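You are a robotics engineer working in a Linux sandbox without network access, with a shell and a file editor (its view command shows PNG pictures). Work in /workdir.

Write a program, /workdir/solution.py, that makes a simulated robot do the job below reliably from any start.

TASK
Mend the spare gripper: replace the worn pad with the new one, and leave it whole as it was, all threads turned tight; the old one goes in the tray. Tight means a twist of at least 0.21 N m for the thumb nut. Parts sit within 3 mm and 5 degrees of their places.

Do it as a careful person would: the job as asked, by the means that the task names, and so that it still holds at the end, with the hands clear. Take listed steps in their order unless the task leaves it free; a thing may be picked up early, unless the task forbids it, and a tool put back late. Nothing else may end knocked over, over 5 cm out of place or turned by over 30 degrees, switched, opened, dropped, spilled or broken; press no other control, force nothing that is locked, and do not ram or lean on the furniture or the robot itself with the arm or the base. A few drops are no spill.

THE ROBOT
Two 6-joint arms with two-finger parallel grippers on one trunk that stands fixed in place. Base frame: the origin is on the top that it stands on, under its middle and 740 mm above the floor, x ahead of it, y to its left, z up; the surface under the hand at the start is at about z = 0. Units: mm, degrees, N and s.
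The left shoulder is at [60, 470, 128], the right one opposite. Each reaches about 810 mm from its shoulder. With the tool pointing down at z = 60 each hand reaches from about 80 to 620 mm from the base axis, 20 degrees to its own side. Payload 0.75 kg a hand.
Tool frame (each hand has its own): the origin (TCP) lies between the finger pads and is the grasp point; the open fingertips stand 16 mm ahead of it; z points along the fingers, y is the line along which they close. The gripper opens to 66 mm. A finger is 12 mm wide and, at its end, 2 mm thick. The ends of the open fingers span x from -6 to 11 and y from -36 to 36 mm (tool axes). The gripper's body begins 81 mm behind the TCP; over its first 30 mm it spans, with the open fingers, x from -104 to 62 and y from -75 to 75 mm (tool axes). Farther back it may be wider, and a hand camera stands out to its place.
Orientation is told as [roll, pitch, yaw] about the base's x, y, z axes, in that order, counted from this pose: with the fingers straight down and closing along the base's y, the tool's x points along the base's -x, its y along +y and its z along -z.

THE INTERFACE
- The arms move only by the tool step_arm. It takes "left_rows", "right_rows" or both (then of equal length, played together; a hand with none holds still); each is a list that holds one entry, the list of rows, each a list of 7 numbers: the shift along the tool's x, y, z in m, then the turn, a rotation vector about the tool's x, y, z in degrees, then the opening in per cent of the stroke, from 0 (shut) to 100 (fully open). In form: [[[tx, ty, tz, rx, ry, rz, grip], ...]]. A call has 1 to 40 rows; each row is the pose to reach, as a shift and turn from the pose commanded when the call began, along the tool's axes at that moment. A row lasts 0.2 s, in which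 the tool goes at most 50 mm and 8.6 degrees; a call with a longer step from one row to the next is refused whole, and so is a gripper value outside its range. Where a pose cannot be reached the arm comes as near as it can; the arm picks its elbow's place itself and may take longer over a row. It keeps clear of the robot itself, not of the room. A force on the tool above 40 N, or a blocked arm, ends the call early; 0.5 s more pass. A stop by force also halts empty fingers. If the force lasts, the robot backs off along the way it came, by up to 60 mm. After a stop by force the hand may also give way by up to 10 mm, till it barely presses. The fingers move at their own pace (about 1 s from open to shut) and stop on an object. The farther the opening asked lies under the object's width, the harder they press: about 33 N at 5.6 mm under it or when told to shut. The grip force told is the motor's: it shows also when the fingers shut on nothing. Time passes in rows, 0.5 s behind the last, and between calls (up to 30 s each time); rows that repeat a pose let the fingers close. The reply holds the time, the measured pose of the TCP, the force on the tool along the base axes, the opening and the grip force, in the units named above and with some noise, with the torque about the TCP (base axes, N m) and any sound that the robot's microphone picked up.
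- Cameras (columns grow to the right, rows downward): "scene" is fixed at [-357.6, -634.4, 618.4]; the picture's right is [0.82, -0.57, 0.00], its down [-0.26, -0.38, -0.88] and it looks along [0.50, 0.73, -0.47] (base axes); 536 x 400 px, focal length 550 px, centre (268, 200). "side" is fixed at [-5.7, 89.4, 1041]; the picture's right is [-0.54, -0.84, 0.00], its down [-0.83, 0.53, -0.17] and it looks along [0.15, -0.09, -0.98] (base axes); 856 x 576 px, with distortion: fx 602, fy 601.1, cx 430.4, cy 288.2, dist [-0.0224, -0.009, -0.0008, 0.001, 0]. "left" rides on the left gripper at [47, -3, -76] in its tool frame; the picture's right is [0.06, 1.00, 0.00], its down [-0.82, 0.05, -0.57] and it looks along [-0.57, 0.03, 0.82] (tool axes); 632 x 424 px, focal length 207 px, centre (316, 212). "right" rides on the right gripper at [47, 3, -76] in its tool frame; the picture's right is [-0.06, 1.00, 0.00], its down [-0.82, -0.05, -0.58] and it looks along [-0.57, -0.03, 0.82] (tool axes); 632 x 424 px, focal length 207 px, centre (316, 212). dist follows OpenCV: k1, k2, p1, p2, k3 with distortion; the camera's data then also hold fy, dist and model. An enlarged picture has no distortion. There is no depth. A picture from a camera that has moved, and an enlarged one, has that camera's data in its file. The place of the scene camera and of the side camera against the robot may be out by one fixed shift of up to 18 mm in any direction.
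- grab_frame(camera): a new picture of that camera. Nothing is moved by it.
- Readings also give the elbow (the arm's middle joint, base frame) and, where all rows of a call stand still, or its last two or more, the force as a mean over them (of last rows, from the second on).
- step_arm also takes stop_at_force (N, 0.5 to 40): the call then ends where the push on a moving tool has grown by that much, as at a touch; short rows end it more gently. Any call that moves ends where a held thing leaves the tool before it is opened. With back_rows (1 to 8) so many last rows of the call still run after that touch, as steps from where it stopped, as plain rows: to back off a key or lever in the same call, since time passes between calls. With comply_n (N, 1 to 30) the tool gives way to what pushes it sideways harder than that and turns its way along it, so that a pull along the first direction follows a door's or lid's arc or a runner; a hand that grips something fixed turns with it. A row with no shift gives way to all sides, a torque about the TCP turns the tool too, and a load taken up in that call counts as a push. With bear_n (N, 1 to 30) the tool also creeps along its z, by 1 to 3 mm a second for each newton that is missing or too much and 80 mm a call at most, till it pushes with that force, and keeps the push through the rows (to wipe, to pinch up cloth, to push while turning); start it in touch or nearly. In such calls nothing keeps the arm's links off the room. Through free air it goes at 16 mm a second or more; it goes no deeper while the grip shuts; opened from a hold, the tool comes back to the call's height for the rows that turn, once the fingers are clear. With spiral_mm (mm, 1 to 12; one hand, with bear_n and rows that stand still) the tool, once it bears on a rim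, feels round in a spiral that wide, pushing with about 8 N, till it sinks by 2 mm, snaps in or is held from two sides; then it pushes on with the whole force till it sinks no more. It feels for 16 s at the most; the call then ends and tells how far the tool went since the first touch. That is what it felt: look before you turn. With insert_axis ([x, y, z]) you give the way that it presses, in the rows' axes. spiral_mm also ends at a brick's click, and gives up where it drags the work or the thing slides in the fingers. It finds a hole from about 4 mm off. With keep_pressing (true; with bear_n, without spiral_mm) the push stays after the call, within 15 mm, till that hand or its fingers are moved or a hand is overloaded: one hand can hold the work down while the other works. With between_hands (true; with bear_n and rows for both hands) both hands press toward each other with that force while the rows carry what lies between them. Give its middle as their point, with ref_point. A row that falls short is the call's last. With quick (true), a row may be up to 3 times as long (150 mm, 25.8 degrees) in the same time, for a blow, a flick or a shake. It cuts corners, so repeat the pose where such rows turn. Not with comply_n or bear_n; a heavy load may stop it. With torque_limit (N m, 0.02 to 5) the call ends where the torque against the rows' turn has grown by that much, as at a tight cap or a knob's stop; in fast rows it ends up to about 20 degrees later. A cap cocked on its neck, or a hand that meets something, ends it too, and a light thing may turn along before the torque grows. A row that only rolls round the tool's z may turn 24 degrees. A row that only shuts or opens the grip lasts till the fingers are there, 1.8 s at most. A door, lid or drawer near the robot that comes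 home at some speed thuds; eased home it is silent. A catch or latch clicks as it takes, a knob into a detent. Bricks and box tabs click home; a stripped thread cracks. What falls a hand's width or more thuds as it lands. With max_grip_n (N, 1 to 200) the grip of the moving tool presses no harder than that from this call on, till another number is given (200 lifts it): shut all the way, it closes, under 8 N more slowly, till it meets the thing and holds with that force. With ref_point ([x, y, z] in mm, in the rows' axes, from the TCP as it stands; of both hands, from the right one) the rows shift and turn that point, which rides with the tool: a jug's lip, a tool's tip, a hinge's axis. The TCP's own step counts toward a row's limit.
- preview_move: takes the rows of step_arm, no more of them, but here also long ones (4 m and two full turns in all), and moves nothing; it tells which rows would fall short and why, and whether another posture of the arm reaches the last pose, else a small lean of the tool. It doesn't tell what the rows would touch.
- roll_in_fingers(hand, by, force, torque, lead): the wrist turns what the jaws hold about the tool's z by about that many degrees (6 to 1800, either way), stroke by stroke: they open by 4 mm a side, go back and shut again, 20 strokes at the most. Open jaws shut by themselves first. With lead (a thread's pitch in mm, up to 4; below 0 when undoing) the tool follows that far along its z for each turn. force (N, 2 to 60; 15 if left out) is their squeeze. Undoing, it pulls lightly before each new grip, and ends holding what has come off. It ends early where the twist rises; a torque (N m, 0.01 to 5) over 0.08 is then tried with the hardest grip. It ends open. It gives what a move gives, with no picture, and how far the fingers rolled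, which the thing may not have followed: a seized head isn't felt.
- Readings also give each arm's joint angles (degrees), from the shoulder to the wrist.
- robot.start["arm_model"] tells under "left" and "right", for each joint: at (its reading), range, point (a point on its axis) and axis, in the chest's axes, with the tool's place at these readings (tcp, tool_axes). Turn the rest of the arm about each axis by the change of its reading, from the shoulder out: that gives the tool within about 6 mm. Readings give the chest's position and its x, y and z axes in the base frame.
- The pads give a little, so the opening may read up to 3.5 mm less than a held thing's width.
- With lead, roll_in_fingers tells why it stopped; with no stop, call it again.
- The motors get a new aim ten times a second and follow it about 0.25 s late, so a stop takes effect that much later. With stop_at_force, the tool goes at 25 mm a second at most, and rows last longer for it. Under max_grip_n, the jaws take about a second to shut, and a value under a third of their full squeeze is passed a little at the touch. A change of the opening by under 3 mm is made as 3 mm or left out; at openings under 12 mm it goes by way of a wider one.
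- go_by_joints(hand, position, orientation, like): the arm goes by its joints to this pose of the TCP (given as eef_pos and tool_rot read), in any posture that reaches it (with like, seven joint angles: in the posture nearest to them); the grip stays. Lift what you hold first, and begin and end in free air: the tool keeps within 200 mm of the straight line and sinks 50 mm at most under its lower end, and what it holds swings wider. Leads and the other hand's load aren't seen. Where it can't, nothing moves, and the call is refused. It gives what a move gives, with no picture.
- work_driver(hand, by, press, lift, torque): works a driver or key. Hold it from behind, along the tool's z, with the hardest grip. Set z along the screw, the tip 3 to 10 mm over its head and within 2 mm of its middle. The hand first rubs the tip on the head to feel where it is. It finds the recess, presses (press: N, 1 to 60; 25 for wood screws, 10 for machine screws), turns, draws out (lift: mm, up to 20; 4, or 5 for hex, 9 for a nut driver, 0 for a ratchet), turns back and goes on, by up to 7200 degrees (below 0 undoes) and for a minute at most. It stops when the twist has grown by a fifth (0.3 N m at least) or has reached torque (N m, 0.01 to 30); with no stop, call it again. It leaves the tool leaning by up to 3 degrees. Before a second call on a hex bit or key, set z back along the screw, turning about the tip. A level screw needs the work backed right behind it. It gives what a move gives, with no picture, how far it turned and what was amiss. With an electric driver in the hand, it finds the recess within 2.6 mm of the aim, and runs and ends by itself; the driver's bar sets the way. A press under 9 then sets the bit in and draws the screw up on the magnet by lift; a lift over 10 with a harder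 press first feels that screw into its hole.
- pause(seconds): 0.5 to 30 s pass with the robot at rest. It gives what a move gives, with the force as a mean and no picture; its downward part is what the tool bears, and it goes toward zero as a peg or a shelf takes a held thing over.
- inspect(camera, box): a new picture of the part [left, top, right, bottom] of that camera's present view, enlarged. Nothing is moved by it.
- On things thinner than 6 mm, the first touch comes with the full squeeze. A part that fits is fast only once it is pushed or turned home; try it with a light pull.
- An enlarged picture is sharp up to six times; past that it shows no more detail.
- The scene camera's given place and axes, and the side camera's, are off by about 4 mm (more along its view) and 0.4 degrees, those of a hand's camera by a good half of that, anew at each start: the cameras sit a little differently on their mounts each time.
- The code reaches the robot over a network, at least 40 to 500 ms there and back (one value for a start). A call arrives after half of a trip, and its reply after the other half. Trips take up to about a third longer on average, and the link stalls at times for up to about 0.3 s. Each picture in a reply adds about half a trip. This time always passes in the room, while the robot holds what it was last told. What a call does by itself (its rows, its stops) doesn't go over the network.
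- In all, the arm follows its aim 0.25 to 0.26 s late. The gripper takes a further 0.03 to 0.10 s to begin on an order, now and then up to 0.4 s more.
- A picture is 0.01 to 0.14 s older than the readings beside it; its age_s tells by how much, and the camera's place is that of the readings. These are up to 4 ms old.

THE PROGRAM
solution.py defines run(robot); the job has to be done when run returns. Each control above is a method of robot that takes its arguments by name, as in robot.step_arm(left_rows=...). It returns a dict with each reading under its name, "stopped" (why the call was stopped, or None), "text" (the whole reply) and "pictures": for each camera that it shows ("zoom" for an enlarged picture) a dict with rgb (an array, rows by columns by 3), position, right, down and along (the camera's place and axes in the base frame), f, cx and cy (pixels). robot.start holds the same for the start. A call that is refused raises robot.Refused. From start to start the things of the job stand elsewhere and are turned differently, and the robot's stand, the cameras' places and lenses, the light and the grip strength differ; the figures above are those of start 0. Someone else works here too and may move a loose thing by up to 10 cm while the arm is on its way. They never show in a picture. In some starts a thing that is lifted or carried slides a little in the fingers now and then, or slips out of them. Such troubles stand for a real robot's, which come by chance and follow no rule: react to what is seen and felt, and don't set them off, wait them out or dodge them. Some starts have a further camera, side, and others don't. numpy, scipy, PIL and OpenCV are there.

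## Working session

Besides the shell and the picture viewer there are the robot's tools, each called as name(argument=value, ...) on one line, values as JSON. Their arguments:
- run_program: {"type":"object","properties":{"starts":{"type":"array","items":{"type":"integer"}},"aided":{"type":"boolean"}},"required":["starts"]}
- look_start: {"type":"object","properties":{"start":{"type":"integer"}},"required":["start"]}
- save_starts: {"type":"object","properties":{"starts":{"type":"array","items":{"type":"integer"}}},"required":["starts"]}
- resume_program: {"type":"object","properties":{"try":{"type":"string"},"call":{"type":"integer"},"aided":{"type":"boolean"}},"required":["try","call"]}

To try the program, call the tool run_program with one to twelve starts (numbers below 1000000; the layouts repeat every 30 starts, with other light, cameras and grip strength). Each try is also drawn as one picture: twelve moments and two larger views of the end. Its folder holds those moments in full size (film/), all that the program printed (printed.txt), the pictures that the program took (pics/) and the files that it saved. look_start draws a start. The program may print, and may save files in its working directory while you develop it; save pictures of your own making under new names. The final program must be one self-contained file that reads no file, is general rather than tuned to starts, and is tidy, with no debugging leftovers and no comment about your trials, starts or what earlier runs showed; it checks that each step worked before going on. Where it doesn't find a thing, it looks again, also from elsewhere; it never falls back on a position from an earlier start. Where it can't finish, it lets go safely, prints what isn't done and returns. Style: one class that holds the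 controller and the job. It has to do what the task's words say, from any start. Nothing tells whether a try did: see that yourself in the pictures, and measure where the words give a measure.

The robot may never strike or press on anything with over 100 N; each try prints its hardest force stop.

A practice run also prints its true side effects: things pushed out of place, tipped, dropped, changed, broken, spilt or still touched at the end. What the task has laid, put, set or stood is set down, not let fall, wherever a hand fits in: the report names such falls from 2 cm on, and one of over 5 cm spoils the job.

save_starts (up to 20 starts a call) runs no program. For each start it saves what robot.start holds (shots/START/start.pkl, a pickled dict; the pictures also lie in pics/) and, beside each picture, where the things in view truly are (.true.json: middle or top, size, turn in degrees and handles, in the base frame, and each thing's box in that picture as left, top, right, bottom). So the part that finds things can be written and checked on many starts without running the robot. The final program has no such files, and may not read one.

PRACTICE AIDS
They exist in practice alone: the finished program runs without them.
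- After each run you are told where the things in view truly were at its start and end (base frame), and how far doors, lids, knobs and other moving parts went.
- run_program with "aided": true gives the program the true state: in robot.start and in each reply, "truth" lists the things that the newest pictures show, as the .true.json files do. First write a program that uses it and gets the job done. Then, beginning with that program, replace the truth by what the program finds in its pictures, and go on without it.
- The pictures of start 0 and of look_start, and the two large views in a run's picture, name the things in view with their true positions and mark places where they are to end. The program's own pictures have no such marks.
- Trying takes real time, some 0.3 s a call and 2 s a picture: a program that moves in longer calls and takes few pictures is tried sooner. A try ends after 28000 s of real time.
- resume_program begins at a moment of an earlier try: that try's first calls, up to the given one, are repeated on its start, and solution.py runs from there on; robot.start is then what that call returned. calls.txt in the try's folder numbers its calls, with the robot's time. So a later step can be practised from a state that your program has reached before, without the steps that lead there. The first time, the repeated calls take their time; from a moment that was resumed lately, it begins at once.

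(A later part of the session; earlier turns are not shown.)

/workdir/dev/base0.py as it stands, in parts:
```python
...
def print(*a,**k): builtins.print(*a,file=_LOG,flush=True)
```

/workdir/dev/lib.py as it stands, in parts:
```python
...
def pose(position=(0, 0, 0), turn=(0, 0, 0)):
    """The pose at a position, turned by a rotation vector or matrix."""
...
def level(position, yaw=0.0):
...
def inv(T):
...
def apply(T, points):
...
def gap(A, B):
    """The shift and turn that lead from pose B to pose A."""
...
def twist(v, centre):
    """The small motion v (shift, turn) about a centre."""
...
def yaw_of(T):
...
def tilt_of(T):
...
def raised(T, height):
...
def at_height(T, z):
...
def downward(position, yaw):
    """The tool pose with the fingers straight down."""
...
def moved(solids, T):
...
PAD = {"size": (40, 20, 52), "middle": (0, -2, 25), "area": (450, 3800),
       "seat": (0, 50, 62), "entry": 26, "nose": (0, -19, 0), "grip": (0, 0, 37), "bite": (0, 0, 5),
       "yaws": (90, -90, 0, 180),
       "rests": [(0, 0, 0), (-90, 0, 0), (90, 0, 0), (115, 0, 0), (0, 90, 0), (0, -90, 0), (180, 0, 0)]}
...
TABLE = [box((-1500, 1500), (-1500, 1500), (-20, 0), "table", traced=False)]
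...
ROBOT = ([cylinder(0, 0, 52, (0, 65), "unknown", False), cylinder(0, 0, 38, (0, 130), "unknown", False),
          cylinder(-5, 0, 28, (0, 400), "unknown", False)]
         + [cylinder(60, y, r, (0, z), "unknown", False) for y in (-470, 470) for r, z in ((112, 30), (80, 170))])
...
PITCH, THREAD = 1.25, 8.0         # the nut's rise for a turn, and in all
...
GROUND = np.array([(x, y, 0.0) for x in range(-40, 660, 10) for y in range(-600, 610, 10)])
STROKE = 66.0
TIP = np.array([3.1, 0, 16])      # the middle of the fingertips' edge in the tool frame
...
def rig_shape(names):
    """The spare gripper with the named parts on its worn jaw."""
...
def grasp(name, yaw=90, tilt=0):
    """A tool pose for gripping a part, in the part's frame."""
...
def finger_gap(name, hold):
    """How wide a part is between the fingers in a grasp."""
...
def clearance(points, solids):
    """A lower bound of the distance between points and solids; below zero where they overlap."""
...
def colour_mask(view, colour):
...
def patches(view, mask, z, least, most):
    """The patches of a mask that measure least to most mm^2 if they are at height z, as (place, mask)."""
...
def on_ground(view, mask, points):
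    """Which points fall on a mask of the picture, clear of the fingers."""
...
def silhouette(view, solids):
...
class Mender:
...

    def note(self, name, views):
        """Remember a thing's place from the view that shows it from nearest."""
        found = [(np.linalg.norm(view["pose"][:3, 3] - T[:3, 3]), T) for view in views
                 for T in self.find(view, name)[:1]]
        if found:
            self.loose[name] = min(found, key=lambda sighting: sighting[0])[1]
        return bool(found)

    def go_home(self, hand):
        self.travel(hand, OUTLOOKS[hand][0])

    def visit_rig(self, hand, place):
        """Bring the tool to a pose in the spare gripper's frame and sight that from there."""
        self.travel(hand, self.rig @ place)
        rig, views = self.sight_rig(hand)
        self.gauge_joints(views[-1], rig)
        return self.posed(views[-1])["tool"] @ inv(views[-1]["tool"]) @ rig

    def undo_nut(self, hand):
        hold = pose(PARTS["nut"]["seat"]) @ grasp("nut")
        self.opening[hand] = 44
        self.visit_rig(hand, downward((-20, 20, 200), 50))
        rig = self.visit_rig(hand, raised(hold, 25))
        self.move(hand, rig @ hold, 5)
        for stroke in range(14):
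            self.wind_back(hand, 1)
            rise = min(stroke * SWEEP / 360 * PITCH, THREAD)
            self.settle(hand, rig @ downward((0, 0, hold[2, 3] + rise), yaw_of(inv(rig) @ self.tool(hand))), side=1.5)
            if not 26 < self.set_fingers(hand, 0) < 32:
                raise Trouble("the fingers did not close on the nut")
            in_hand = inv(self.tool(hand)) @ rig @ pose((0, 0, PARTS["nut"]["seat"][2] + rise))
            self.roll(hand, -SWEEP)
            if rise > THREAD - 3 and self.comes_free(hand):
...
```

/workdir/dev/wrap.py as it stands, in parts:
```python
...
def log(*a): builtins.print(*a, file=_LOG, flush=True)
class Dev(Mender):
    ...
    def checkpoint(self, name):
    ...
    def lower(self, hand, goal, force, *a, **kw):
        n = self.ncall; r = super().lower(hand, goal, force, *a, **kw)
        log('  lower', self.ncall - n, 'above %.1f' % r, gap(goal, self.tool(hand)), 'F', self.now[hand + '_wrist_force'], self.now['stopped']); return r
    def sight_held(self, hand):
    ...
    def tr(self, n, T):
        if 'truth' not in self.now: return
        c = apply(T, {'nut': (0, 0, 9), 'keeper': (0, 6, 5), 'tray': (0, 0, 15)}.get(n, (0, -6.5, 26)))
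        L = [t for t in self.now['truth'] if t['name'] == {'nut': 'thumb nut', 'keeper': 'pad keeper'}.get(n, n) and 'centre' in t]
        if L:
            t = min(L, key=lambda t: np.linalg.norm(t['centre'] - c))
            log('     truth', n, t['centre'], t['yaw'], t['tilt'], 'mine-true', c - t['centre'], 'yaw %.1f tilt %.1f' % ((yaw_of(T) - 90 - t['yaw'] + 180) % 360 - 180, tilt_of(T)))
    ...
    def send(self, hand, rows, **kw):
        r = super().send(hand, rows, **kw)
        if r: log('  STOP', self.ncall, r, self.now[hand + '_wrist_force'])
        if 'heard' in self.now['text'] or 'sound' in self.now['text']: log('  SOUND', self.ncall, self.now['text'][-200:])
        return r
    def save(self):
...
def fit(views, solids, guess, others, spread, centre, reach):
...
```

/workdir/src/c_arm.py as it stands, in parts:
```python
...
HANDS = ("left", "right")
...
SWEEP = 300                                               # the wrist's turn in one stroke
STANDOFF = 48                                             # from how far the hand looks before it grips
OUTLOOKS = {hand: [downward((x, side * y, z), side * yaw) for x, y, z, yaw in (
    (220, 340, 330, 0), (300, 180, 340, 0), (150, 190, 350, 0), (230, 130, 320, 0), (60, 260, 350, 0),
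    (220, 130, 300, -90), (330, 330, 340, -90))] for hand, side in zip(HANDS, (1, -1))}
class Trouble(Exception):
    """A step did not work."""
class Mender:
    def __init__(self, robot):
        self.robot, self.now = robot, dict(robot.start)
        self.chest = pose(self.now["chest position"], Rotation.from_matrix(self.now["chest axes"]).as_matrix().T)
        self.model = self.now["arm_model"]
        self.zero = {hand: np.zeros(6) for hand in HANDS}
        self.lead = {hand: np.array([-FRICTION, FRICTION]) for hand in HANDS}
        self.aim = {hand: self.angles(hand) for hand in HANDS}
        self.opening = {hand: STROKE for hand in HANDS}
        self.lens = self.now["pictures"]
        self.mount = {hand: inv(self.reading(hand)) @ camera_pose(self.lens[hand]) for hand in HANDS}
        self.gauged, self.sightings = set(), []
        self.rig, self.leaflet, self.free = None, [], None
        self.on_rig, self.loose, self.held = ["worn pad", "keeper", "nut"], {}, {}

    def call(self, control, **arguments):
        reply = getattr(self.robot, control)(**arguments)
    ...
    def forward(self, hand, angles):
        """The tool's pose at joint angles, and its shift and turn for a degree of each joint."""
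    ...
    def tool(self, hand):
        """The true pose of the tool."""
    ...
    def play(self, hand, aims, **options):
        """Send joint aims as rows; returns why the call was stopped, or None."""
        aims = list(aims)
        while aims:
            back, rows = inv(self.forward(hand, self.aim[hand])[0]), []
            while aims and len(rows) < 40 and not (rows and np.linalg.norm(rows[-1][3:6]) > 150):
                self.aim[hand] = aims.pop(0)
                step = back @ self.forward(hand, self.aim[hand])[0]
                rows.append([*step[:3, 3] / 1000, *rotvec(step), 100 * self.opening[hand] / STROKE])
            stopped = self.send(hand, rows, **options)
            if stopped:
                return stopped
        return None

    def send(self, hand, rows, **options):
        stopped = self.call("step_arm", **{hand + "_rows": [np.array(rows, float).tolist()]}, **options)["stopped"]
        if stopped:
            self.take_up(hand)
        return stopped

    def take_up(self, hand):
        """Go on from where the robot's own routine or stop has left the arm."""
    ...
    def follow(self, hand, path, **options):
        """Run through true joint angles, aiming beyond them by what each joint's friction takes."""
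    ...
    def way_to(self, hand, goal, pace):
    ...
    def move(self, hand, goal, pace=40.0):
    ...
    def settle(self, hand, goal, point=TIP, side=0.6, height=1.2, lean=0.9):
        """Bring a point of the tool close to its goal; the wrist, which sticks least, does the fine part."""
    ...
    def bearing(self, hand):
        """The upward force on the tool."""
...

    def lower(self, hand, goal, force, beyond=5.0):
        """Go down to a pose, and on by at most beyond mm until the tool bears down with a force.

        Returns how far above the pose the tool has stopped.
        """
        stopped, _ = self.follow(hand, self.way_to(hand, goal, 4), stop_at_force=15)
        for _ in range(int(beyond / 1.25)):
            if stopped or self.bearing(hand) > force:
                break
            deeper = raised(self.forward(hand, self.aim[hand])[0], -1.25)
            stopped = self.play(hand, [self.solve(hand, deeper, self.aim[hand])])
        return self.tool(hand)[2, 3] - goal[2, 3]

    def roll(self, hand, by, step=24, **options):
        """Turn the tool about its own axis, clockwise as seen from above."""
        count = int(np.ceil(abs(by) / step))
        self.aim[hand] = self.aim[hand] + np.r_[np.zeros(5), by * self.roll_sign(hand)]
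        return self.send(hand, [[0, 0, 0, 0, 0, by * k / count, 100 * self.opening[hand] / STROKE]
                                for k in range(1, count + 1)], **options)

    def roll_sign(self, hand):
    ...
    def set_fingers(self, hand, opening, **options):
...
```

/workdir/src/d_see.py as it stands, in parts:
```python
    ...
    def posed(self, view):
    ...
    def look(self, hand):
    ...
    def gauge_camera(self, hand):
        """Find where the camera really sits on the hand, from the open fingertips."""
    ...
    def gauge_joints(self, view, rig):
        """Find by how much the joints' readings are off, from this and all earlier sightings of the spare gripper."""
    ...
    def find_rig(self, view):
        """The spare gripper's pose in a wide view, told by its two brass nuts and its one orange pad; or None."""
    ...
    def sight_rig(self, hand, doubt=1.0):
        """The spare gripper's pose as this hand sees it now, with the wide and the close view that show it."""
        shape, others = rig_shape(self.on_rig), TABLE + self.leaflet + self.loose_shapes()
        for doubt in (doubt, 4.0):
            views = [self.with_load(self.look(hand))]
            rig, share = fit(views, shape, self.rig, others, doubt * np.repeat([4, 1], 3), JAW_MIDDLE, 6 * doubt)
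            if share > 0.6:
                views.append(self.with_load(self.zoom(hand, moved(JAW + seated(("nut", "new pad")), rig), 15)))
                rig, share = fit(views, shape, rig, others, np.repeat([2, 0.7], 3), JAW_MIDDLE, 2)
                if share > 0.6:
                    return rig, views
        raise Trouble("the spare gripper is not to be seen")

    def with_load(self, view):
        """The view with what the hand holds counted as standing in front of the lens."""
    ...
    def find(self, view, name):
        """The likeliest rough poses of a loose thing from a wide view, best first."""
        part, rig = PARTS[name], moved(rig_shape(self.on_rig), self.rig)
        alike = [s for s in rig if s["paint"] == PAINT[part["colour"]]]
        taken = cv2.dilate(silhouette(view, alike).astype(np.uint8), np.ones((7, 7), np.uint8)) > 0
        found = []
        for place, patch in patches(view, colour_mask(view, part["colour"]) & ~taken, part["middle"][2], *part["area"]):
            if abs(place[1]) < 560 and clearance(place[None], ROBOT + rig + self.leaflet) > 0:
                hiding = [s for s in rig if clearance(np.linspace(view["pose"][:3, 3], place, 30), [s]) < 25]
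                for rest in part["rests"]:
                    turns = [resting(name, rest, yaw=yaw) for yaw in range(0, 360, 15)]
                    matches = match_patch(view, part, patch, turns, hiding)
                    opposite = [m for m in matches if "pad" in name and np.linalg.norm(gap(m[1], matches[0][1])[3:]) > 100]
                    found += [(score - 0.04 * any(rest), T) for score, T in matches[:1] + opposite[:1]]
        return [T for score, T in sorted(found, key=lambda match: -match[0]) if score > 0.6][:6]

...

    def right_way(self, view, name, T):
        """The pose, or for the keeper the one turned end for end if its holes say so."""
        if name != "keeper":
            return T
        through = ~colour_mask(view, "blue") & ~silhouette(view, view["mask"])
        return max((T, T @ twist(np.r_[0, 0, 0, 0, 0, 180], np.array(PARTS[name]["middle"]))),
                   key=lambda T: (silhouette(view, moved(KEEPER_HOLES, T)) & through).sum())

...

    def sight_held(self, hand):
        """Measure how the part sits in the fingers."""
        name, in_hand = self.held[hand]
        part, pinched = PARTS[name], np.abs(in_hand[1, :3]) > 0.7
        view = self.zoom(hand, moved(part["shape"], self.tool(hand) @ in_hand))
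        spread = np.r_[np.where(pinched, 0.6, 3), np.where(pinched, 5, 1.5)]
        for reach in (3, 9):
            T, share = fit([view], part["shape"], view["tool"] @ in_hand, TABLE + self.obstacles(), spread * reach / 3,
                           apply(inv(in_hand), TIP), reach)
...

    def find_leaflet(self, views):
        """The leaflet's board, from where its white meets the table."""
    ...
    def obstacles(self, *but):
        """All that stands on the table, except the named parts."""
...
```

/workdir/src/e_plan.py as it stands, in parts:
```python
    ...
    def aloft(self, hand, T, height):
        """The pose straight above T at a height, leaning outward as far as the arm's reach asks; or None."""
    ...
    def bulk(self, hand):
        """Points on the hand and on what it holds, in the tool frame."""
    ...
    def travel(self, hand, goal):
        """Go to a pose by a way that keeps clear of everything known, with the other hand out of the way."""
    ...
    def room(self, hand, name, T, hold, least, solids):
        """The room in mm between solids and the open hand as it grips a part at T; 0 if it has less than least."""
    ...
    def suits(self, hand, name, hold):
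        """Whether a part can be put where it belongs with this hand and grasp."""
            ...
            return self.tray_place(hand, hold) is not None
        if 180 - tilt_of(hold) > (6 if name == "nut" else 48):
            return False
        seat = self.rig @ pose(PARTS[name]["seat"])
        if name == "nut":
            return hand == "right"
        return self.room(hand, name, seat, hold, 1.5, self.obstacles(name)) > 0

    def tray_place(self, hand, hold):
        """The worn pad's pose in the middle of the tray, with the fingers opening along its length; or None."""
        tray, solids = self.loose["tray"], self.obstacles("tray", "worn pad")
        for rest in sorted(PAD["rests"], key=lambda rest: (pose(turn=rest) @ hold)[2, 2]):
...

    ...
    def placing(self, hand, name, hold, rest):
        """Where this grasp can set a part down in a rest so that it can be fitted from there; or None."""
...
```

```bash
cd /workdir && python - <<'E'
s=open('src/c_arm.py').read()
a=s.index("    def lower("); b=s.index("    def roll(")
s=s[:a]+'''    def sink(self, hand, floor, force):
        """Let the shoulder alone lower the tool, which keeps it on its line, to a height or until it bears a force."""
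        angles = self.angles(hand)
        drop = -1 / self.forward(hand, angles + self.zero[hand])[1][2, 1]
        aim = angles + self.lead[hand].mean(axis=0)
        aim[1] = self.aim[hand][1] + np.clip((aim[1] - self.aim[hand][1]) * np.sign(drop), 0, None) * np.sign(drop)
        for _ in range(int(max(self.tool(hand)[2, 3] - floor, 0) / 1.3) + 6):
            if self.tool(hand)[2, 3] < floor or self.bearing(hand) > force:
                break
            aim = aim + 1.3 * drop * np.eye(6)[1]
            if self.play(hand, [aim], stop_at_force=15):
                break

    def lower(self, hand, goal, force):
        """Go straight down to just above a pose, and on until the tool bears a force."""
        if not self.follow(hand, self.way_to(hand, raised(goal, 2), 4), stop_at_force=15)[0]:
            self.sink(hand, goal[2, 3] - 7, force)

'''+s[b:]
s=s.replace('''        if stopped:
            self.take_up(hand)
        return stopped
''','''        if stopped:
            self.take_up(hand)
        if hand in self.held and not self.opening[hand] and not self.holding(hand):
            raise Trouble(f"the {self.held[hand][0]} has slipped out of the fingers")
        return stopped

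    def holding(self, hand):
        name, in_hand = self.held[hand]
        return self.now[hand + "_opening"] > min(finger_gap(name, inv(in_hand)) - 6, 15)
''')
s=s.replace('''        self.on_rig, self.loose, self.held = ["worn pad", "keeper", "nut"], {}, {}
''','''        self.on_rig, self.loose, self.held = ["worn pad", "keeper", "nut"], {}, {}
        self.rise, self.binned, self.tight = 0.0, False, False
''')
open('src/c_arm.py','w').write(s)

s=open('src/d_see.py').read()
s=s.replace('''            if abs(place[1]) < 560 and clearance(place[None], ROBOT + rig + self.leaflet) > 0:
                hiding = [s for s in rig if clearance(np.linspace(view["pose"][:3, 3], place, 30), [s]) < 25]
''','''            line = np.linspace(view["pose"][:3, 3], place, 30)
            if abs(place[1]) < 560 and clearance(place[None], rig) > 0 and clearance(line, ROBOT + self.leaflet) > 0:
                hiding = [s for s in rig if clearance(line, [s]) < 25]
''')
s=s.replace('''                if share > 0.6:
                    return rig, views
''','''                if share > 0.6:
                    self.review(views[0])
                    return rig, views
''')
s=s.replace('''    def right_way(''','''    def note(self, name, views):
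        """Remember a thing's place from the view that shows it from nearest."""
        found = [(np.linalg.norm(view["pose"][:3, 3] - T[:3, 3]), T) for view in views
                 for T in self.find(view, name)[:1]]
        if found:
            self.loose[name] = min(found, key=lambda sighting: sighting[0])[1]
        return bool(found)

    def review(self, view):
        """Catch up with loose things that a wide view shows to have moved."""
        placed = self.on_rig + [name for name, _ in self.held.values()] + ["worn pad"]
        hidden = silhouette(view, view["mask"] + ROBOT + moved(rig_shape(self.on_rig), self.rig))
        for name in (name for name in PARTS if name not in placed):
            if name in self.loose:
                shown = silhouette(view, moved(PARTS[name]["shape"], self.loose[name])) & ~hidden
                if shown.sum() < 200 or colour_mask(view, PARTS[name]["colour"])[shown].mean() > 0.3:
                    continue
                del self.loose[name]
            self.note(name, [view])

    def seat_error(self, view, rig, name, rises=(0,)):
        """How far a part on the jaw is shifted and turned from its seat; None if it is not there."""
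        part, seat = PARTS[name], rig @ pose(PARTS[name]["seat"])
        others = TABLE + moved(rig_shape([other for other in self.on_rig if other != name]), rig)
        found = []
        for rise in rises:
            T, share = fit([view], part["shape"], raised(seat, rise), others, (0.5, 0.5, 3, 1.5, 1.5, 1.5), (0, 0, 0), 3)
            found.append((share, gap(T, seat)))
        share, error = max(found, key=lambda fitted: fitted[0])
        return error if share > 0.55 else None

    def right_way(''')
open('src/d_see.py','w').write(s)

s=open('src/e_plan.py').read()
a=s.index('''        if 180 - tilt_of(hold) >'''); b=s.index("    def tray_place")
s=s[:a]+'''        if name == "nut":
            off_axis = np.hypot(*apply(inv(hold), PARTS[name]["grip"])[:2])
            return hand == "right" and tilt_of(hold) > 175 and off_axis < 2.8
        seat = self.rig @ pose(PARTS[name]["seat"])
        return self.room(hand, name, seat, hold, 0.5, self.obstacles(name)) > 0

'''+s[b:]
open('src/e_plan.py','w').write(s)
E
cat > src/f_job.py <<'E'

    # ------------------------------------------------------------ handling

    def take(self, hand, name, T, hold):
        """From above it, grip the part that was just seen at T, and lift it."""
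        goal = T @ hold
        above = (inv(goal) @ self.tool(hand))[2, 3]
        self.opening[hand] = finger_gap(name, hold) + 16
        self.move(hand, goal @ pose((0, 0, above + 2)), 10)
        if self.follow(hand, self.way_to(hand, goal, 5), stop_at_force=15)[0]:
            raise Trouble(f"the fingers met something on their way to the {name}")
        self.settle(hand, goal, side=0.9)
        self.close_on(hand, name, finger_gap(name, hold))
        self.carry(hand, name, T)
        self.lift(hand, 40)
        self.sight_held(hand)

    def close_on(self, hand, name, width):
        if not width - 4.5 < self.set_fingers(hand, 0) < width + 2:
            raise Trouble(f"the fingers did not close on the {name}")

    def carry(self, hand, name, T):
        """Count the part that was gripped at T as held."""
        in_hand = inv(self.tool(hand)) @ T
        in_hand[1, 3] -= apply(in_hand, PARTS[name]["grip"])[1]
        self.held[hand] = name, in_hand
        self.loose.pop(name, None)
        self.on_rig = [other for other in self.on_rig if other != name]

    def lift(self, hand, height):
        T = self.tool(hand)
        above = self.aloft(hand, T, T[2, 3] + height)
        self.move(hand, raised(T, height) if above is None else above, 6)

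    def release(self, hand):
        name, in_hand = self.held.pop(hand)
        self.set_fingers(hand, finger_gap(name, inv(in_hand)) + 14)

    def hover(self, hand, T, height):
        """Carry the held part to above a pose."""
        goal = T @ inv(self.held[hand][1])
        above = self.aloft(hand, goal, goal[2, 3] + height)
        self.travel(hand, raised(goal, height) if above is None else above)

    def set_down(self, hand, T):
        """From above it, set the held part down at a pose."""
        name = self.held[hand][0]
        self.sight_held(hand)
        goal = T @ inv(self.held[hand][1])
        self.move(hand, raised(goal, 9), 12)
        self.lower(hand, goal, 3.5)
        if self.tool(hand)[2, 3] > goal[2, 3] + 6:
            raise Trouble(f"something is in the way of the {name}")
        self.loose[name] = at_height(self.tool(hand) @ self.held[hand][1], T[2, 3])
        self.release(hand)
        self.lift(hand, 50)

    def park(self, hand, T=None):
        """Set the held part down on the table, at T if that is still bare."""
        name, in_hand = self.held[hand]
        for _ in range(3):
            for rest in PARTS[name]["rests"]:
                T = self.placing(hand, name, inv(in_hand), rest) if T is None else T
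            if T is None:
                break
            self.hover(hand, T, 65)
            self.review(self.with_load(self.look(hand)))
            if clearance(apply(T @ inv(in_hand), self.bulk(hand)), self.obstacles()) > 3:
                return self.set_down(hand, T)
            T = None
        raise Trouble(f"there is no room on the table for the {name}")

    def fetch(self, name):
        """Pick a loose part up, in a grasp that suits its place, or else set it down so that it can be."""
        for _ in range(5):
            if name not in self.loose:
                self.search(name)
            hand, hold, _ = self.next_grip(name)
            self.opening[hand] = STROKE
            self.travel(hand, self.loose[name] @ hold @ pose((0, 0, -STANDOFF)))
            T = self.sight(hand, name)
            if T is None:
                del self.loose[name]
                continue
            self.loose[name] = T
            chosen, hold, place = self.next_grip(name)
            if chosen == hand and np.linalg.norm(gap(T @ hold @ pose((0, 0, -STANDOFF)), self.tool(hand))) < 25:
                self.take(hand, name, T, hold)
                return None if place is None else self.park(hand, place)
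        raise Trouble(f"the {name} could not be picked up")

    def search(self, name):
        """Look for a thing from one outlook after another."""
        for k, hand in itertools.product(range(len(OUTLOOKS["right"])), ("right", "left")):
            self.travel(hand, OUTLOOKS[hand][k])
            if self.note(name, [self.with_load(self.look(hand))]):
                return
        raise Trouble(f"the {name} was not found")

    def go_home(self, hand):
        self.travel(hand, OUTLOOKS[hand][0])

    def visit_rig(self, hand, place):
        """Bring the tool to a pose in the spare gripper's frame; returns that frame as seen from there, and the view."""
        self.travel(hand, self.rig @ place)
        rig, views = self.sight_rig(hand)
        self.gauge_joints(views[-1], rig)
        view = self.posed(views[-1])
        return view["tool"] @ inv(views[-1]["tool"]) @ rig, view

    # ------------------------------------------------------------ the nut

    def wind(self, hand, angle):
        """Roll the wrist to an angle from the middle of its range."""
        self.roll(hand, angle - self.aim[hand][5] * self.roll_sign(hand))

    def nut_pose(self, rig):
        return raised(rig @ pose(PARTS["nut"]["seat"]), self.rise)

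    def reach_nut(self, hand):
        """Put the open fingers round the nut on its stud; returns the spare gripper's frame."""
        hold = self.nut_pose(np.eye(4)) @ grasp("nut")
        self.opening[hand] = 44
        rig, _ = self.visit_rig(hand, raised(hold, 25))
        self.move(hand, rig @ hold, 5)
        return rig

    def grip_nut(self, hand, rig, angle):
        """Grip the nut on its stud afresh, with the wrist at an angle."""
        self.set_fingers(hand, 42)
        self.wind(hand, angle)
        self.settle(hand, self.nut_pose(rig) @ grasp("nut", yaw_of(inv(rig) @ self.tool(hand))), side=1.5)
        self.close_on(hand, "nut", 30)

    def turn_nut(self, hand, by, step, **options):
        """Turn the gripped nut, clockwise for more than 0; returns why the turn was stopped, or None."""
        before = self.angles(hand)[5]
        stopped = self.roll(hand, by, step, **options)
        turns = (self.angles(hand)[5] - before) * self.roll_sign(hand) / 360
        self.rise = min(self.rise - turns * PITCH, THREAD)
        return stopped

    def comes_free(self, hand):
        """Pull lightly on what is gripped, and tell whether it follows."""
        aim, T = self.aim[hand], self.tool(hand)
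        self.follow(hand, self.way_to(hand, raised(T, 4), 4))
        if self.bearing(hand) > -5 and self.tool(hand)[2, 3] > T[2, 3] + 1:
            return True
        self.play(hand, [aim])
        return False

    def undo_nut(self, hand):
        self.visit_rig(hand, downward((-20, 20, 200), 50))
        rig = self.reach_nut(hand)
        for _ in range(14):
            self.grip_nut(hand, rig, SWEEP / 2)
            in_hand = inv(self.tool(hand)) @ self.nut_pose(rig)
            self.turn_nut(hand, -SWEEP, 24)
            if self.rise > THREAD - 2 and self.comes_free(hand):
                self.carry(hand, "nut", self.tool(hand) @ in_hand)
                return self.lift(hand, 30)
        raise Trouble("the nut does not come off")

    def start_nut(self, hand):
        """Set the held nut on the stud, and turn it until the thread holds it."""
        self.travel(hand, self.rig @ downward((0, 0, 150), 90))
        self.wind(hand, -SWEEP / 2)
        in_hand = self.held[hand][1]
        self.held[hand] = "nut", in_hand @ level((0, 0, 0), -yaw_of(inv(self.rig) @ self.tool(hand) @ in_hand))
        goal = self.line_up(hand)
        self.sink(hand, goal[2, 3] + THREAD - 4, 6)
        if self.tool(hand)[2, 3] < goal[2, 3] + THREAD - 4:
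            raise Trouble("the nut has missed the stud")
        self.rise = THREAD
        if self.turn_nut(hand, SWEEP, 12, torque_limit=0.15) or self.comes_free(hand):
            self.wind(hand, -SWEEP / 2)
            raise Trouble("the nut has not taken the thread")
        self.release(hand)
        self.on_rig.append("nut")
        self.lift(hand, 25)

    def tighten_nut(self, hand):
        rig = self.reach_nut(hand)
        for _ in range(12):
            self.grip_nut(hand, rig, -SWEEP / 2)
            if self.turn_nut(hand, SWEEP, 12, torque_limit=0.12) and self.twist_home(hand, rig):
                self.set_fingers(hand, 44)
                self.lift(hand, 30)
                self.rise, self.tight = 0.0, True
                return
            self.rise = max(self.rise, 0)
        raise Trouble("the nut does not get tight")

    def twist_home(self, hand, rig):
        """Turn the nut on in small steps, and tell whether it has taken the full twist."""
        self.grip_nut(hand, rig, -SWEEP / 4)
        twists = [0.0, 0.0]
        for _ in range(16):
            self.turn_nut(hand, 2.5, 2.5)
            twists.append(self.now[hand + "_moment"][2])
            if np.mean(twists[-2:]) > TWIST:
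                return True
        return np.median(twists[-5:]) > 0.8 * TWIST

    # ------------------------------------------------------------ the other steps

    def survey(self):
        """Look the table over, and gauge the cameras and arms on the way."""
        views = []
        for hand in HANDS:
            self.go_home(hand)
        for hand in ("right", "left"):
            for k, outlook in enumerate(OUTLOOKS[hand]):
                sighted = any(sighting[0] == hand for sighting in self.sightings)
                if k > 2 and sighted and hand in self.gauged:
                    break
                self.travel(hand, outlook)
                if hand not in self.gauged:
                    self.gauge_camera(hand)
                views.append(self.look(hand))
                rig = self.find_rig(views[-1]) if hand in self.gauged else None
                if rig is not None:
                    self.gauge_joints(views[-1], rig)
        if len({sighting[0] for sighting in self.sightings}) < 2:
            raise Trouble("the spare gripper was not found")
        views = [self.posed(view) for view in views]
        self.leaflet = self.find_leaflet(views)
        self.free = np.any([on_ground(view, colour_mask(view, "table"), GROUND) for view in views], axis=0)
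        for name in ("tray", "new pad"):
            self.note(name, views)

    def take_off(self, hand, name):
        seat, hold = pose(PARTS[name]["seat"]), grasp(name)
        self.opening[hand] = finger_gap(name, hold) + 16
        rig, _ = self.visit_rig(hand, at_height(seat @ hold, 146))
        self.take(hand, name, rig @ seat, hold)

    def sight_tray(self, hand):
        """Look at the tray from above."""
        for _ in range(3):
            if "tray" not in self.loose:
                self.search("tray")
            above = self.aloft(hand, downward(self.loose["tray"][:3, 3] + (0, 40, 0), 90), 170)
            if above is None:
                break
            self.travel(hand, above)
            before, T = self.loose.pop("tray"), self.sight(hand, "tray")
            if T is not None:
                self.loose["tray"] = T
                if np.linalg.norm(gap(T, before)[:3]) < 45:
                    return
        raise Trouble("the tray is not to be seen")

    def discard(self, hand):
        self.sight_tray(hand)
        T = self.tray_place(hand, inv(self.held[hand][1]))
        if T is None:
            return self.park(hand)
        self.hover(hand, T, 60)
        self.set_down(hand, T)
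        self.check_tray(hand)

    def check_tray(self, hand):
        """Look whether the worn pad is in the tray."""
        self.opening[hand] = STROKE
        self.sight_tray(hand)
        view = self.look(hand)
        places = [place for place, _ in patches(view, colour_mask(view, "brown"), 25, 300, PAD["area"][1])]
        self.binned = any((np.abs(apply(inv(self.loose["tray"]), place)[:2]) < (55, 45)).all() for place in places)

    def line_up(self, hand):
        """Bring the held part just above its place on the jaw; returns the tool's pose with the part at its seat."""
        name, in_hand = self.held[hand]
        part, seat = PARTS[name], pose(PARTS[name]["seat"])
        rig, _ = self.visit_rig(hand, raised(seat, part["entry"] + 12) @ inv(in_hand))
        self.sight_held(hand)
        in_hand = self.held[hand][1]
        if not self.suits(hand, name, inv(in_hand)):
            raise Trouble(f"the {name} has slid in the fingers")
        goal = rig @ seat @ inv(in_hand)
        self.move(hand, raised(goal, part["entry"] + 4), 4)
        self.settle(hand, raised(goal, part["entry"] + 4), apply(in_hand, part["nose"]), side=0.45, height=2)
        return goal

    def put_on(self, hand):
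        """Slide the held pad or keeper down to its seat."""
        name = self.held[hand][0]
        goal = self.line_up(hand)
        inside = goal[2, 3] + PARTS[name]["entry"] - 4
        self.sink(hand, inside, 8)
        if self.tool(hand)[2, 3] > inside + 1:
            down = -self.tool(hand)[2, :3]
            self.send(hand, [[0] * 7] * 5, bear_n=8, spiral_mm=3, insert_axis=down.tolist())
            self.take_up(hand)
        if self.tool(hand)[2, 3] < inside + 2:
            self.lower(hand, goal, 7)
        if self.tool(hand)[2, 3] > goal[2, 3] + 2.5:
            raise Trouble(f"the {name} does not go down to its seat")
        self.release(hand)
        self.on_rig.append(name)
        self.lift(hand, 40)
        self.check_seats(hand, [name])

    def check_seats(self, hand, names):
        """Look whether parts are at their seats."""
        rig, view = self.visit_rig(hand, inv(self.rig) @ self.tool(hand))
        for name in names:
            error = self.seat_error(view, rig, name)
            if error is None or np.abs(error).max() > 2.5:
                raise Trouble(f"the {name} is not at its seat")

    # ------------------------------------------------------------ the job

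    def step(self):
        """Do what the state of the work asks for next; returns whether the job is done."""
        stripped = "worn pad" not in self.on_rig
        missing = [name for name in ("new pad", "keeper", "nut") if name not in self.on_rig]
        if self.held:
            (hand, (name, in_hand)), = self.held.items()
            if name == "worn pad":
                self.discard(hand)
            elif not stripped or name != missing[0] or not self.suits(hand, name, inv(in_hand)):
                self.park(hand)
            elif name == "nut":
                self.start_nut(hand)
            else:
                self.put_on(hand)
        elif not stripped:
            self.undo_nut("right") if "nut" in self.on_rig else self.take_off("right", self.on_rig[-1])
        elif not self.binned:
            self.fetch("worn pad")
        elif missing:
            self.fetch(missing[0])
        elif not self.tight:
            self.tighten_nut("right")
        else:
            self.check_seats("right", self.on_rig)
            self.check_tray("right")
            return self.binned
        return False

    def recover(self):
        """After a step has failed: get the hands clear, and find out what they still hold."""
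        for hand in HANDS:
            if hand in self.held and not self.holding(hand):
                self.held.pop(hand)
            if hand not in self.held and self.opening[hand] < STROKE:
                self.set_fingers(hand, min(max(self.now[hand + "_opening"] + 12, self.opening[hand]), STROKE))
            if self.tool(hand)[2, 3] < 200:
                self.lift(hand, 45)

    def work(self):
        self.survey()
        troubles = 0
        for _ in range(60):
            try:
                if self.step():
                    return
            except Trouble as trouble:
                troubles += 1
                if troubles > 12:
                    raise
                print(f"Trying again: {trouble}.")
                self.recover()
        raise Trouble("too many steps were needed")
E
python - <<'E'
s=open('/workdir/src/c_arm.py').read()
s=s.replace('''STANDOFF = 48 ''','''TWIST = 0.38                                              # N m as read, well over the 0.21 that count as tight
STANDOFF = 48 ''')
open('/workdir/src/c_arm.py','w').write(s)
s=open('/workdir/dev/wrap.py').read()
s=s.replace('''        log('  lower', self.ncall - n, 'above %.1f' % r, gap''','''        log('  lower', self.ncall - n, gap''')
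s=s.replace('''    def sight_held(self''','''    def sink(self, hand, floor, force):
        n = self.ncall; T = self.tool(hand); super().sink(hand, floor, force)
        log('  sink', self.ncall - n, gap(self.tool(hand) @ pose(TIP), T @ pose(TIP)), 'over floor %.1f' % (self.tool(hand)[2, 3] - floor), 'F', self.now[hand + '_wrist_force'])
    def sight(self, hand, name):
        T = super().sight(hand, name); log('  sight', hand, name, None if T is None else (T[:3, 3], 'yaw %.1f tilt %.1f' % (yaw_of(T), tilt_of(T))))
        if T is not None: self.tr(name, T)
        return T
    def note(self, name, views):
        r = super().note(name, views)
        if r: T = self.loose[name]; log('  note', name, T[:3, 3], 'yaw %.1f tilt %.1f' % (yaw_of(T), tilt_of(T)))
        return r
    def next_grip(self, name):
        h, g, p = r = super().next_grip(name); log('  next_grip', name, h, 'yaw %.0f tilt %.0f' % (yaw_of(g), 180 - tilt_of(g)), None if p is None else (p[:3, 3], 'tilt %.0f' % tilt_of(p))); return r
    def seat_error(self, view, rig, name, *a):
        e = super().seat_error(view, rig, name, *a); log('  seat_error', name, e); return e
    def turn_nut(self, hand, by, step, **kw):
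        r = super().turn_nut(hand, by, step, **kw); log('  turn', by, 'rise %.2f' % self.rise, 'F', self.now[hand + '_wrist_force'], 'M', self.now[hand + '_moment'][2], 'g', self.now[hand + '_opening'], self.now[hand + '_finger_force']); return r
    def comes_free(self, hand):
        r = super().comes_free(hand); log('  free?', r, [x[2].get(hand + '_wrist_force') for x in self.rec[-2:]]); return r
    def step(self):
        self.nstep = getattr(self, 'nstep', 0) + 1
        self.checkpoint('s%02d' % self.nstep); log('STEP', self.on_rig, 'held', {h: n for h, (n, _) in self.held.items()}, 'loose', {n: T[:3, 3].round().tolist() for n, T in self.loose.items()}, 'binned', self.binned)
        try: return super().step()
        except Trouble as e: log('TROUBLE', self.ncall, e); self.checkpoint('t%02d' % self.nstep); raise
    def sight_held(self''')
s=s.replace("if 'heard' in self.now['text'] or 'sound' in self.now['text']: log('  SOUND', self.ncall, self.now['text'][-200:])","tail = self.now['text'].split('chest axes')[-1].split('\\n', 1)[1:]\n        if tail and tail[0].strip() and tail[0].strip() != r: log('  TEXT', self.ncall, tail[0].strip()[:300])")
s=s.replace("if 'truth' not in self.now: return","if not self.now.get('truth'): return")
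open('/workdir/dev/wrap.py','w').write(s)
E
cat > dev/full.py <<'E'
def run(robot):
    m = Dev(robot)
    try:
        m.work()
        for h in HANDS: m.go_home(h)
        print('done'); log('DONE')
    except Trouble as e: print('not done', e); log('FAILED', e)
    finally: m.save()
E
./build.sh dev/full.py
```

```text
1491 solution.py
```

run_program(starts=[5,0,18,24], aided=true)

```text
start 5: the program ran to its end; ended at 533 s after 308 calls; force stops 0; side effects: none; picture: runs/017_start5/film.png
truly, at the start (base frame, mm): finger pad middle [270.0, -26.0, 88.0], turned 90.0 degrees; pad keeper middle [270.0, 12.0, 93.0], turned 90.0 degrees; new pad middle [285.0, 124.0, 26.0], turned -126.0 degrees; pad keeper middle [270.0, -172.0, 93.0], turned -90.0 degrees; thumb nut middle [270.0, 18.0, 107.0], turned -90.0 degrees; thumb nut middle [270.0, -178.0, 107.0], turned -90.0 degrees; worn pad middle [270.0, -134.0, 88.0], turned -90.0 degrees; scrap tray top [225.0, -344.0, 4.0], turned -124.0 degrees; leaflet middle [474.0, -183.0, 133.0], turned -93.0 degrees; tray middle [225.0, -344.0, 15.0], turned -124.0 degrees
truly, at the end (base frame, mm): finger pad middle [270.0, -26.0, 88.0], turned 90.0 degrees; pad keeper middle [270.0, 12.0, 93.0], turned 90.0 degrees; new pad middle [270.0, -135.0, 88.0], turned -90.0 degrees; pad keeper middle [270.0, -172.0, 93.0], turned -90.0 degrees; thumb nut middle [270.0, 18.0, 107.0], turned -90.0 degrees; thumb nut middle [270.0, -178.0, 107.0], turned -49.0 degrees; worn pad middle [227.0, -345.0, 30.0], turned -35.0 degrees; scrap tray top [225.0, -344.0, 4.0], turned -124.0 degrees; tray middle [225.0, -344.0, 15.0], turned -124.0 degrees; leaflet middle [474.0, -183.0, 133.0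], turned -93.0 degrees
done

start 0: the program ran to its end; ended at 39 s after 31 calls; force stops 0; side effects: none; picture: runs/017_start0/film.png
truly, at the start (base frame, mm): finger pad middle [220.0, 124.0, 88.0], turned 90.0 degrees; pad keeper middle [220.0, 162.0, 93.0], turned 90.0 degrees; new pad middle [69.0, 75.0, 26.0], turned -61.0 degrees; pad keeper middle [220.0, -22.0, 93.0], turned -90.0 degrees; thumb nut middle [220.0, 168.0, 107.0], turned -90.0 degrees; thumb nut middle [220.0, -28.0, 107.0], turned -90.0 degrees; worn pad middle [220.0, 16.0, 88.0], turned -90.0 degrees; scrap tray top [264.0, -232.0, 4.0], turned -67.0 degrees; leaflet middle [465.0, 77.0, 133.0], turned -91.0 degrees; tray middle [264.0, -232.0, 15.0], turned -67.0 degrees
truly, at the end (base frame, mm): finger pad middle [220.0, 124.0, 88.0], turned 90.0 degrees; pad keeper middle [220.0, 162.0, 93.0], turned 90.0 degrees; new pad middle [69.0, 75.0, 26.0], turned -61.0 degrees; pad keeper middle [220.0, -22.0, 93.0], turned -90.0 degrees; thumb nut middle [220.0, 168.0, 107.0], turned -90.0 degrees; thumb nut middle [220.0, -28.0, 107.0], turned -90.0 degrees; worn pad middle [220.0, 16.0, 88.0], turned -90.0 degrees; scrap tray top [264.0, -232.0, 4.0], turned -67.0 degrees; tray middle [264.0, -232.0, 15.0], turned -67.0 degrees; leaflet middle [465.0, 77.0, 133.0], turned -91.0 degrees
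not done the spare gripper was not found

start 18: the program ran to its end; ended at 252 s after 123 calls; force stops 0; side effects: none; picture: runs/017_start18/film.png
truly, at the start (base frame, mm): finger pad middle [320.0, 124.0, 88.0], turned 90.0 degrees; pad keeper middle [320.0, 162.0, 93.0], turned 90.0 degrees; new pad middle [417.0, 67.0, 26.0], turned 180.0 degrees; pad keeper middle [320.0, -22.0, 93.0], turned -90.0 degrees; thumb nut middle [320.0, 168.0, 107.0], turned -90.0 degrees; thumb nut middle [320.0, -28.0, 107.0], turned -90.0 degrees; worn pad middle [320.0, 16.0, 88.0], turned -90.0 degrees; scrap tray top [278.0, -216.0, 4.0], turned -126.0 degrees; tray middle [278.0, -216.0, 15.0], turned -126.0 degrees; leaflet middle [637.0, 96.0, 133.0], turned -86.0 degrees
truly, at the end (base frame, mm): finger pad middle [320.0, 124.0, 88.0], turned 90.0 degrees; pad keeper middle [320.0, 162.0, 93.0], turned 90.0 degrees; new pad middle [417.0, 67.0, 26.0], turned 180.0 degrees; pad keeper middle [162.0, -66.0, 5.0], turned -91.0 degrees; thumb nut middle [320.0, 168.0, 107.0], turned -90.0 degrees; thumb nut middle [200.0, -125.0, 9.0], turned -61.0 degrees; worn pad middle [320.0, 16.0, 88.0], turned -90.0 degrees; scrap tray top [278.0, -216.0, 4.0], turned -126.0 degrees; tray middle [278.0, -216.0, 15.0], turned -126.0 degrees
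Trying again: the right hand has no clear way to [319.  33. 146.].
Trying again: the right hand has no clear way to [319.  33. 146.].
Trying again: the right hand has no clear way to [319.  33. 146.].
Trying again: the right hand has no clear way to [319.  33. 146.].
Trying again: the right hand has no clear way to [319.  33. 146.].
Trying again: the right hand has no clear way to [319.  33. 146.].
Trying again: the right hand has no clear way to [319.  33. 146.].
Trying again: the right hand has no clear way to [319.  33. 146.].
Trying again: the right hand has no clear way to [319.  33. 146.].
Trying again: the right hand has no clear way to [319.  33. 146.].
Trying again: the right hand has no clear way to [319.  33. 146.].
Trying again: the right hand has no clear way to [319.  33. 146.].
not done the right hand has no clear way to [319.  33. 146.]

start 24: the program ran to its end; ended at 723 s after 355 calls; force stops 0; side effects: none; picture: runs/017_start24/film.png
truly, at the start (base frame, mm): finger pad middle [270.0, 74.0, 88.0], turned 90.0 degrees; pad keeper middle [270.0, 112.0, 93.0], turned 90.0 degrees; new pad middle [353.0, -84.0, 26.0], turned 173.0 degrees; pad keeper middle [270.0, -72.0, 93.0], turned -90.0 degrees; thumb nut middle [270.0, 118.0, 107.0], turned -90.0 degrees; thumb nut middle [270.0, -78.0, 107.0], turned -90.0 degrees; worn pad middle [270.0, -34.0, 88.0], turned -90.0 degrees; scrap tray top [155.0, -234.0, 4.0], turned -102.0 degrees; leaflet middle [564.0, 56.0, 133.0], turned -98.0 degrees; tray middle [155.0, -234.0, 15.0], turned -102.0 degrees
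truly, at the end (base frame, mm): finger pad middle [270.0, 74.0, 88.0], turned 90.0 degrees; pad keeper middle [270.0, 112.0, 93.0], turned 90.0 degrees; new pad middle [270.0, -34.0, 88.0], turned -90.0 degrees; pad keeper middle [271.0, -72.0, 93.0], turned -91.0 degrees; thumb nut middle [270.0, 118.0, 107.0], turned -90.0 degrees; thumb nut middle [270.0, -78.0, 107.0], turned -153.0 degrees; worn pad middle [161.0, -240.0, 30.0], turned -12.0 degrees; scrap tray top [155.0, -234.0, 4.0], turned -102.0 degrees; tray middle [155.0, -234.0, 15.0], turned -102.0 degrees
Trying again: the new pad has slipped out of the fingers.
Trying again: the keeper has slipped out of the fingers.
Trying again: the keeper has slipped out of the fingers.
done
```

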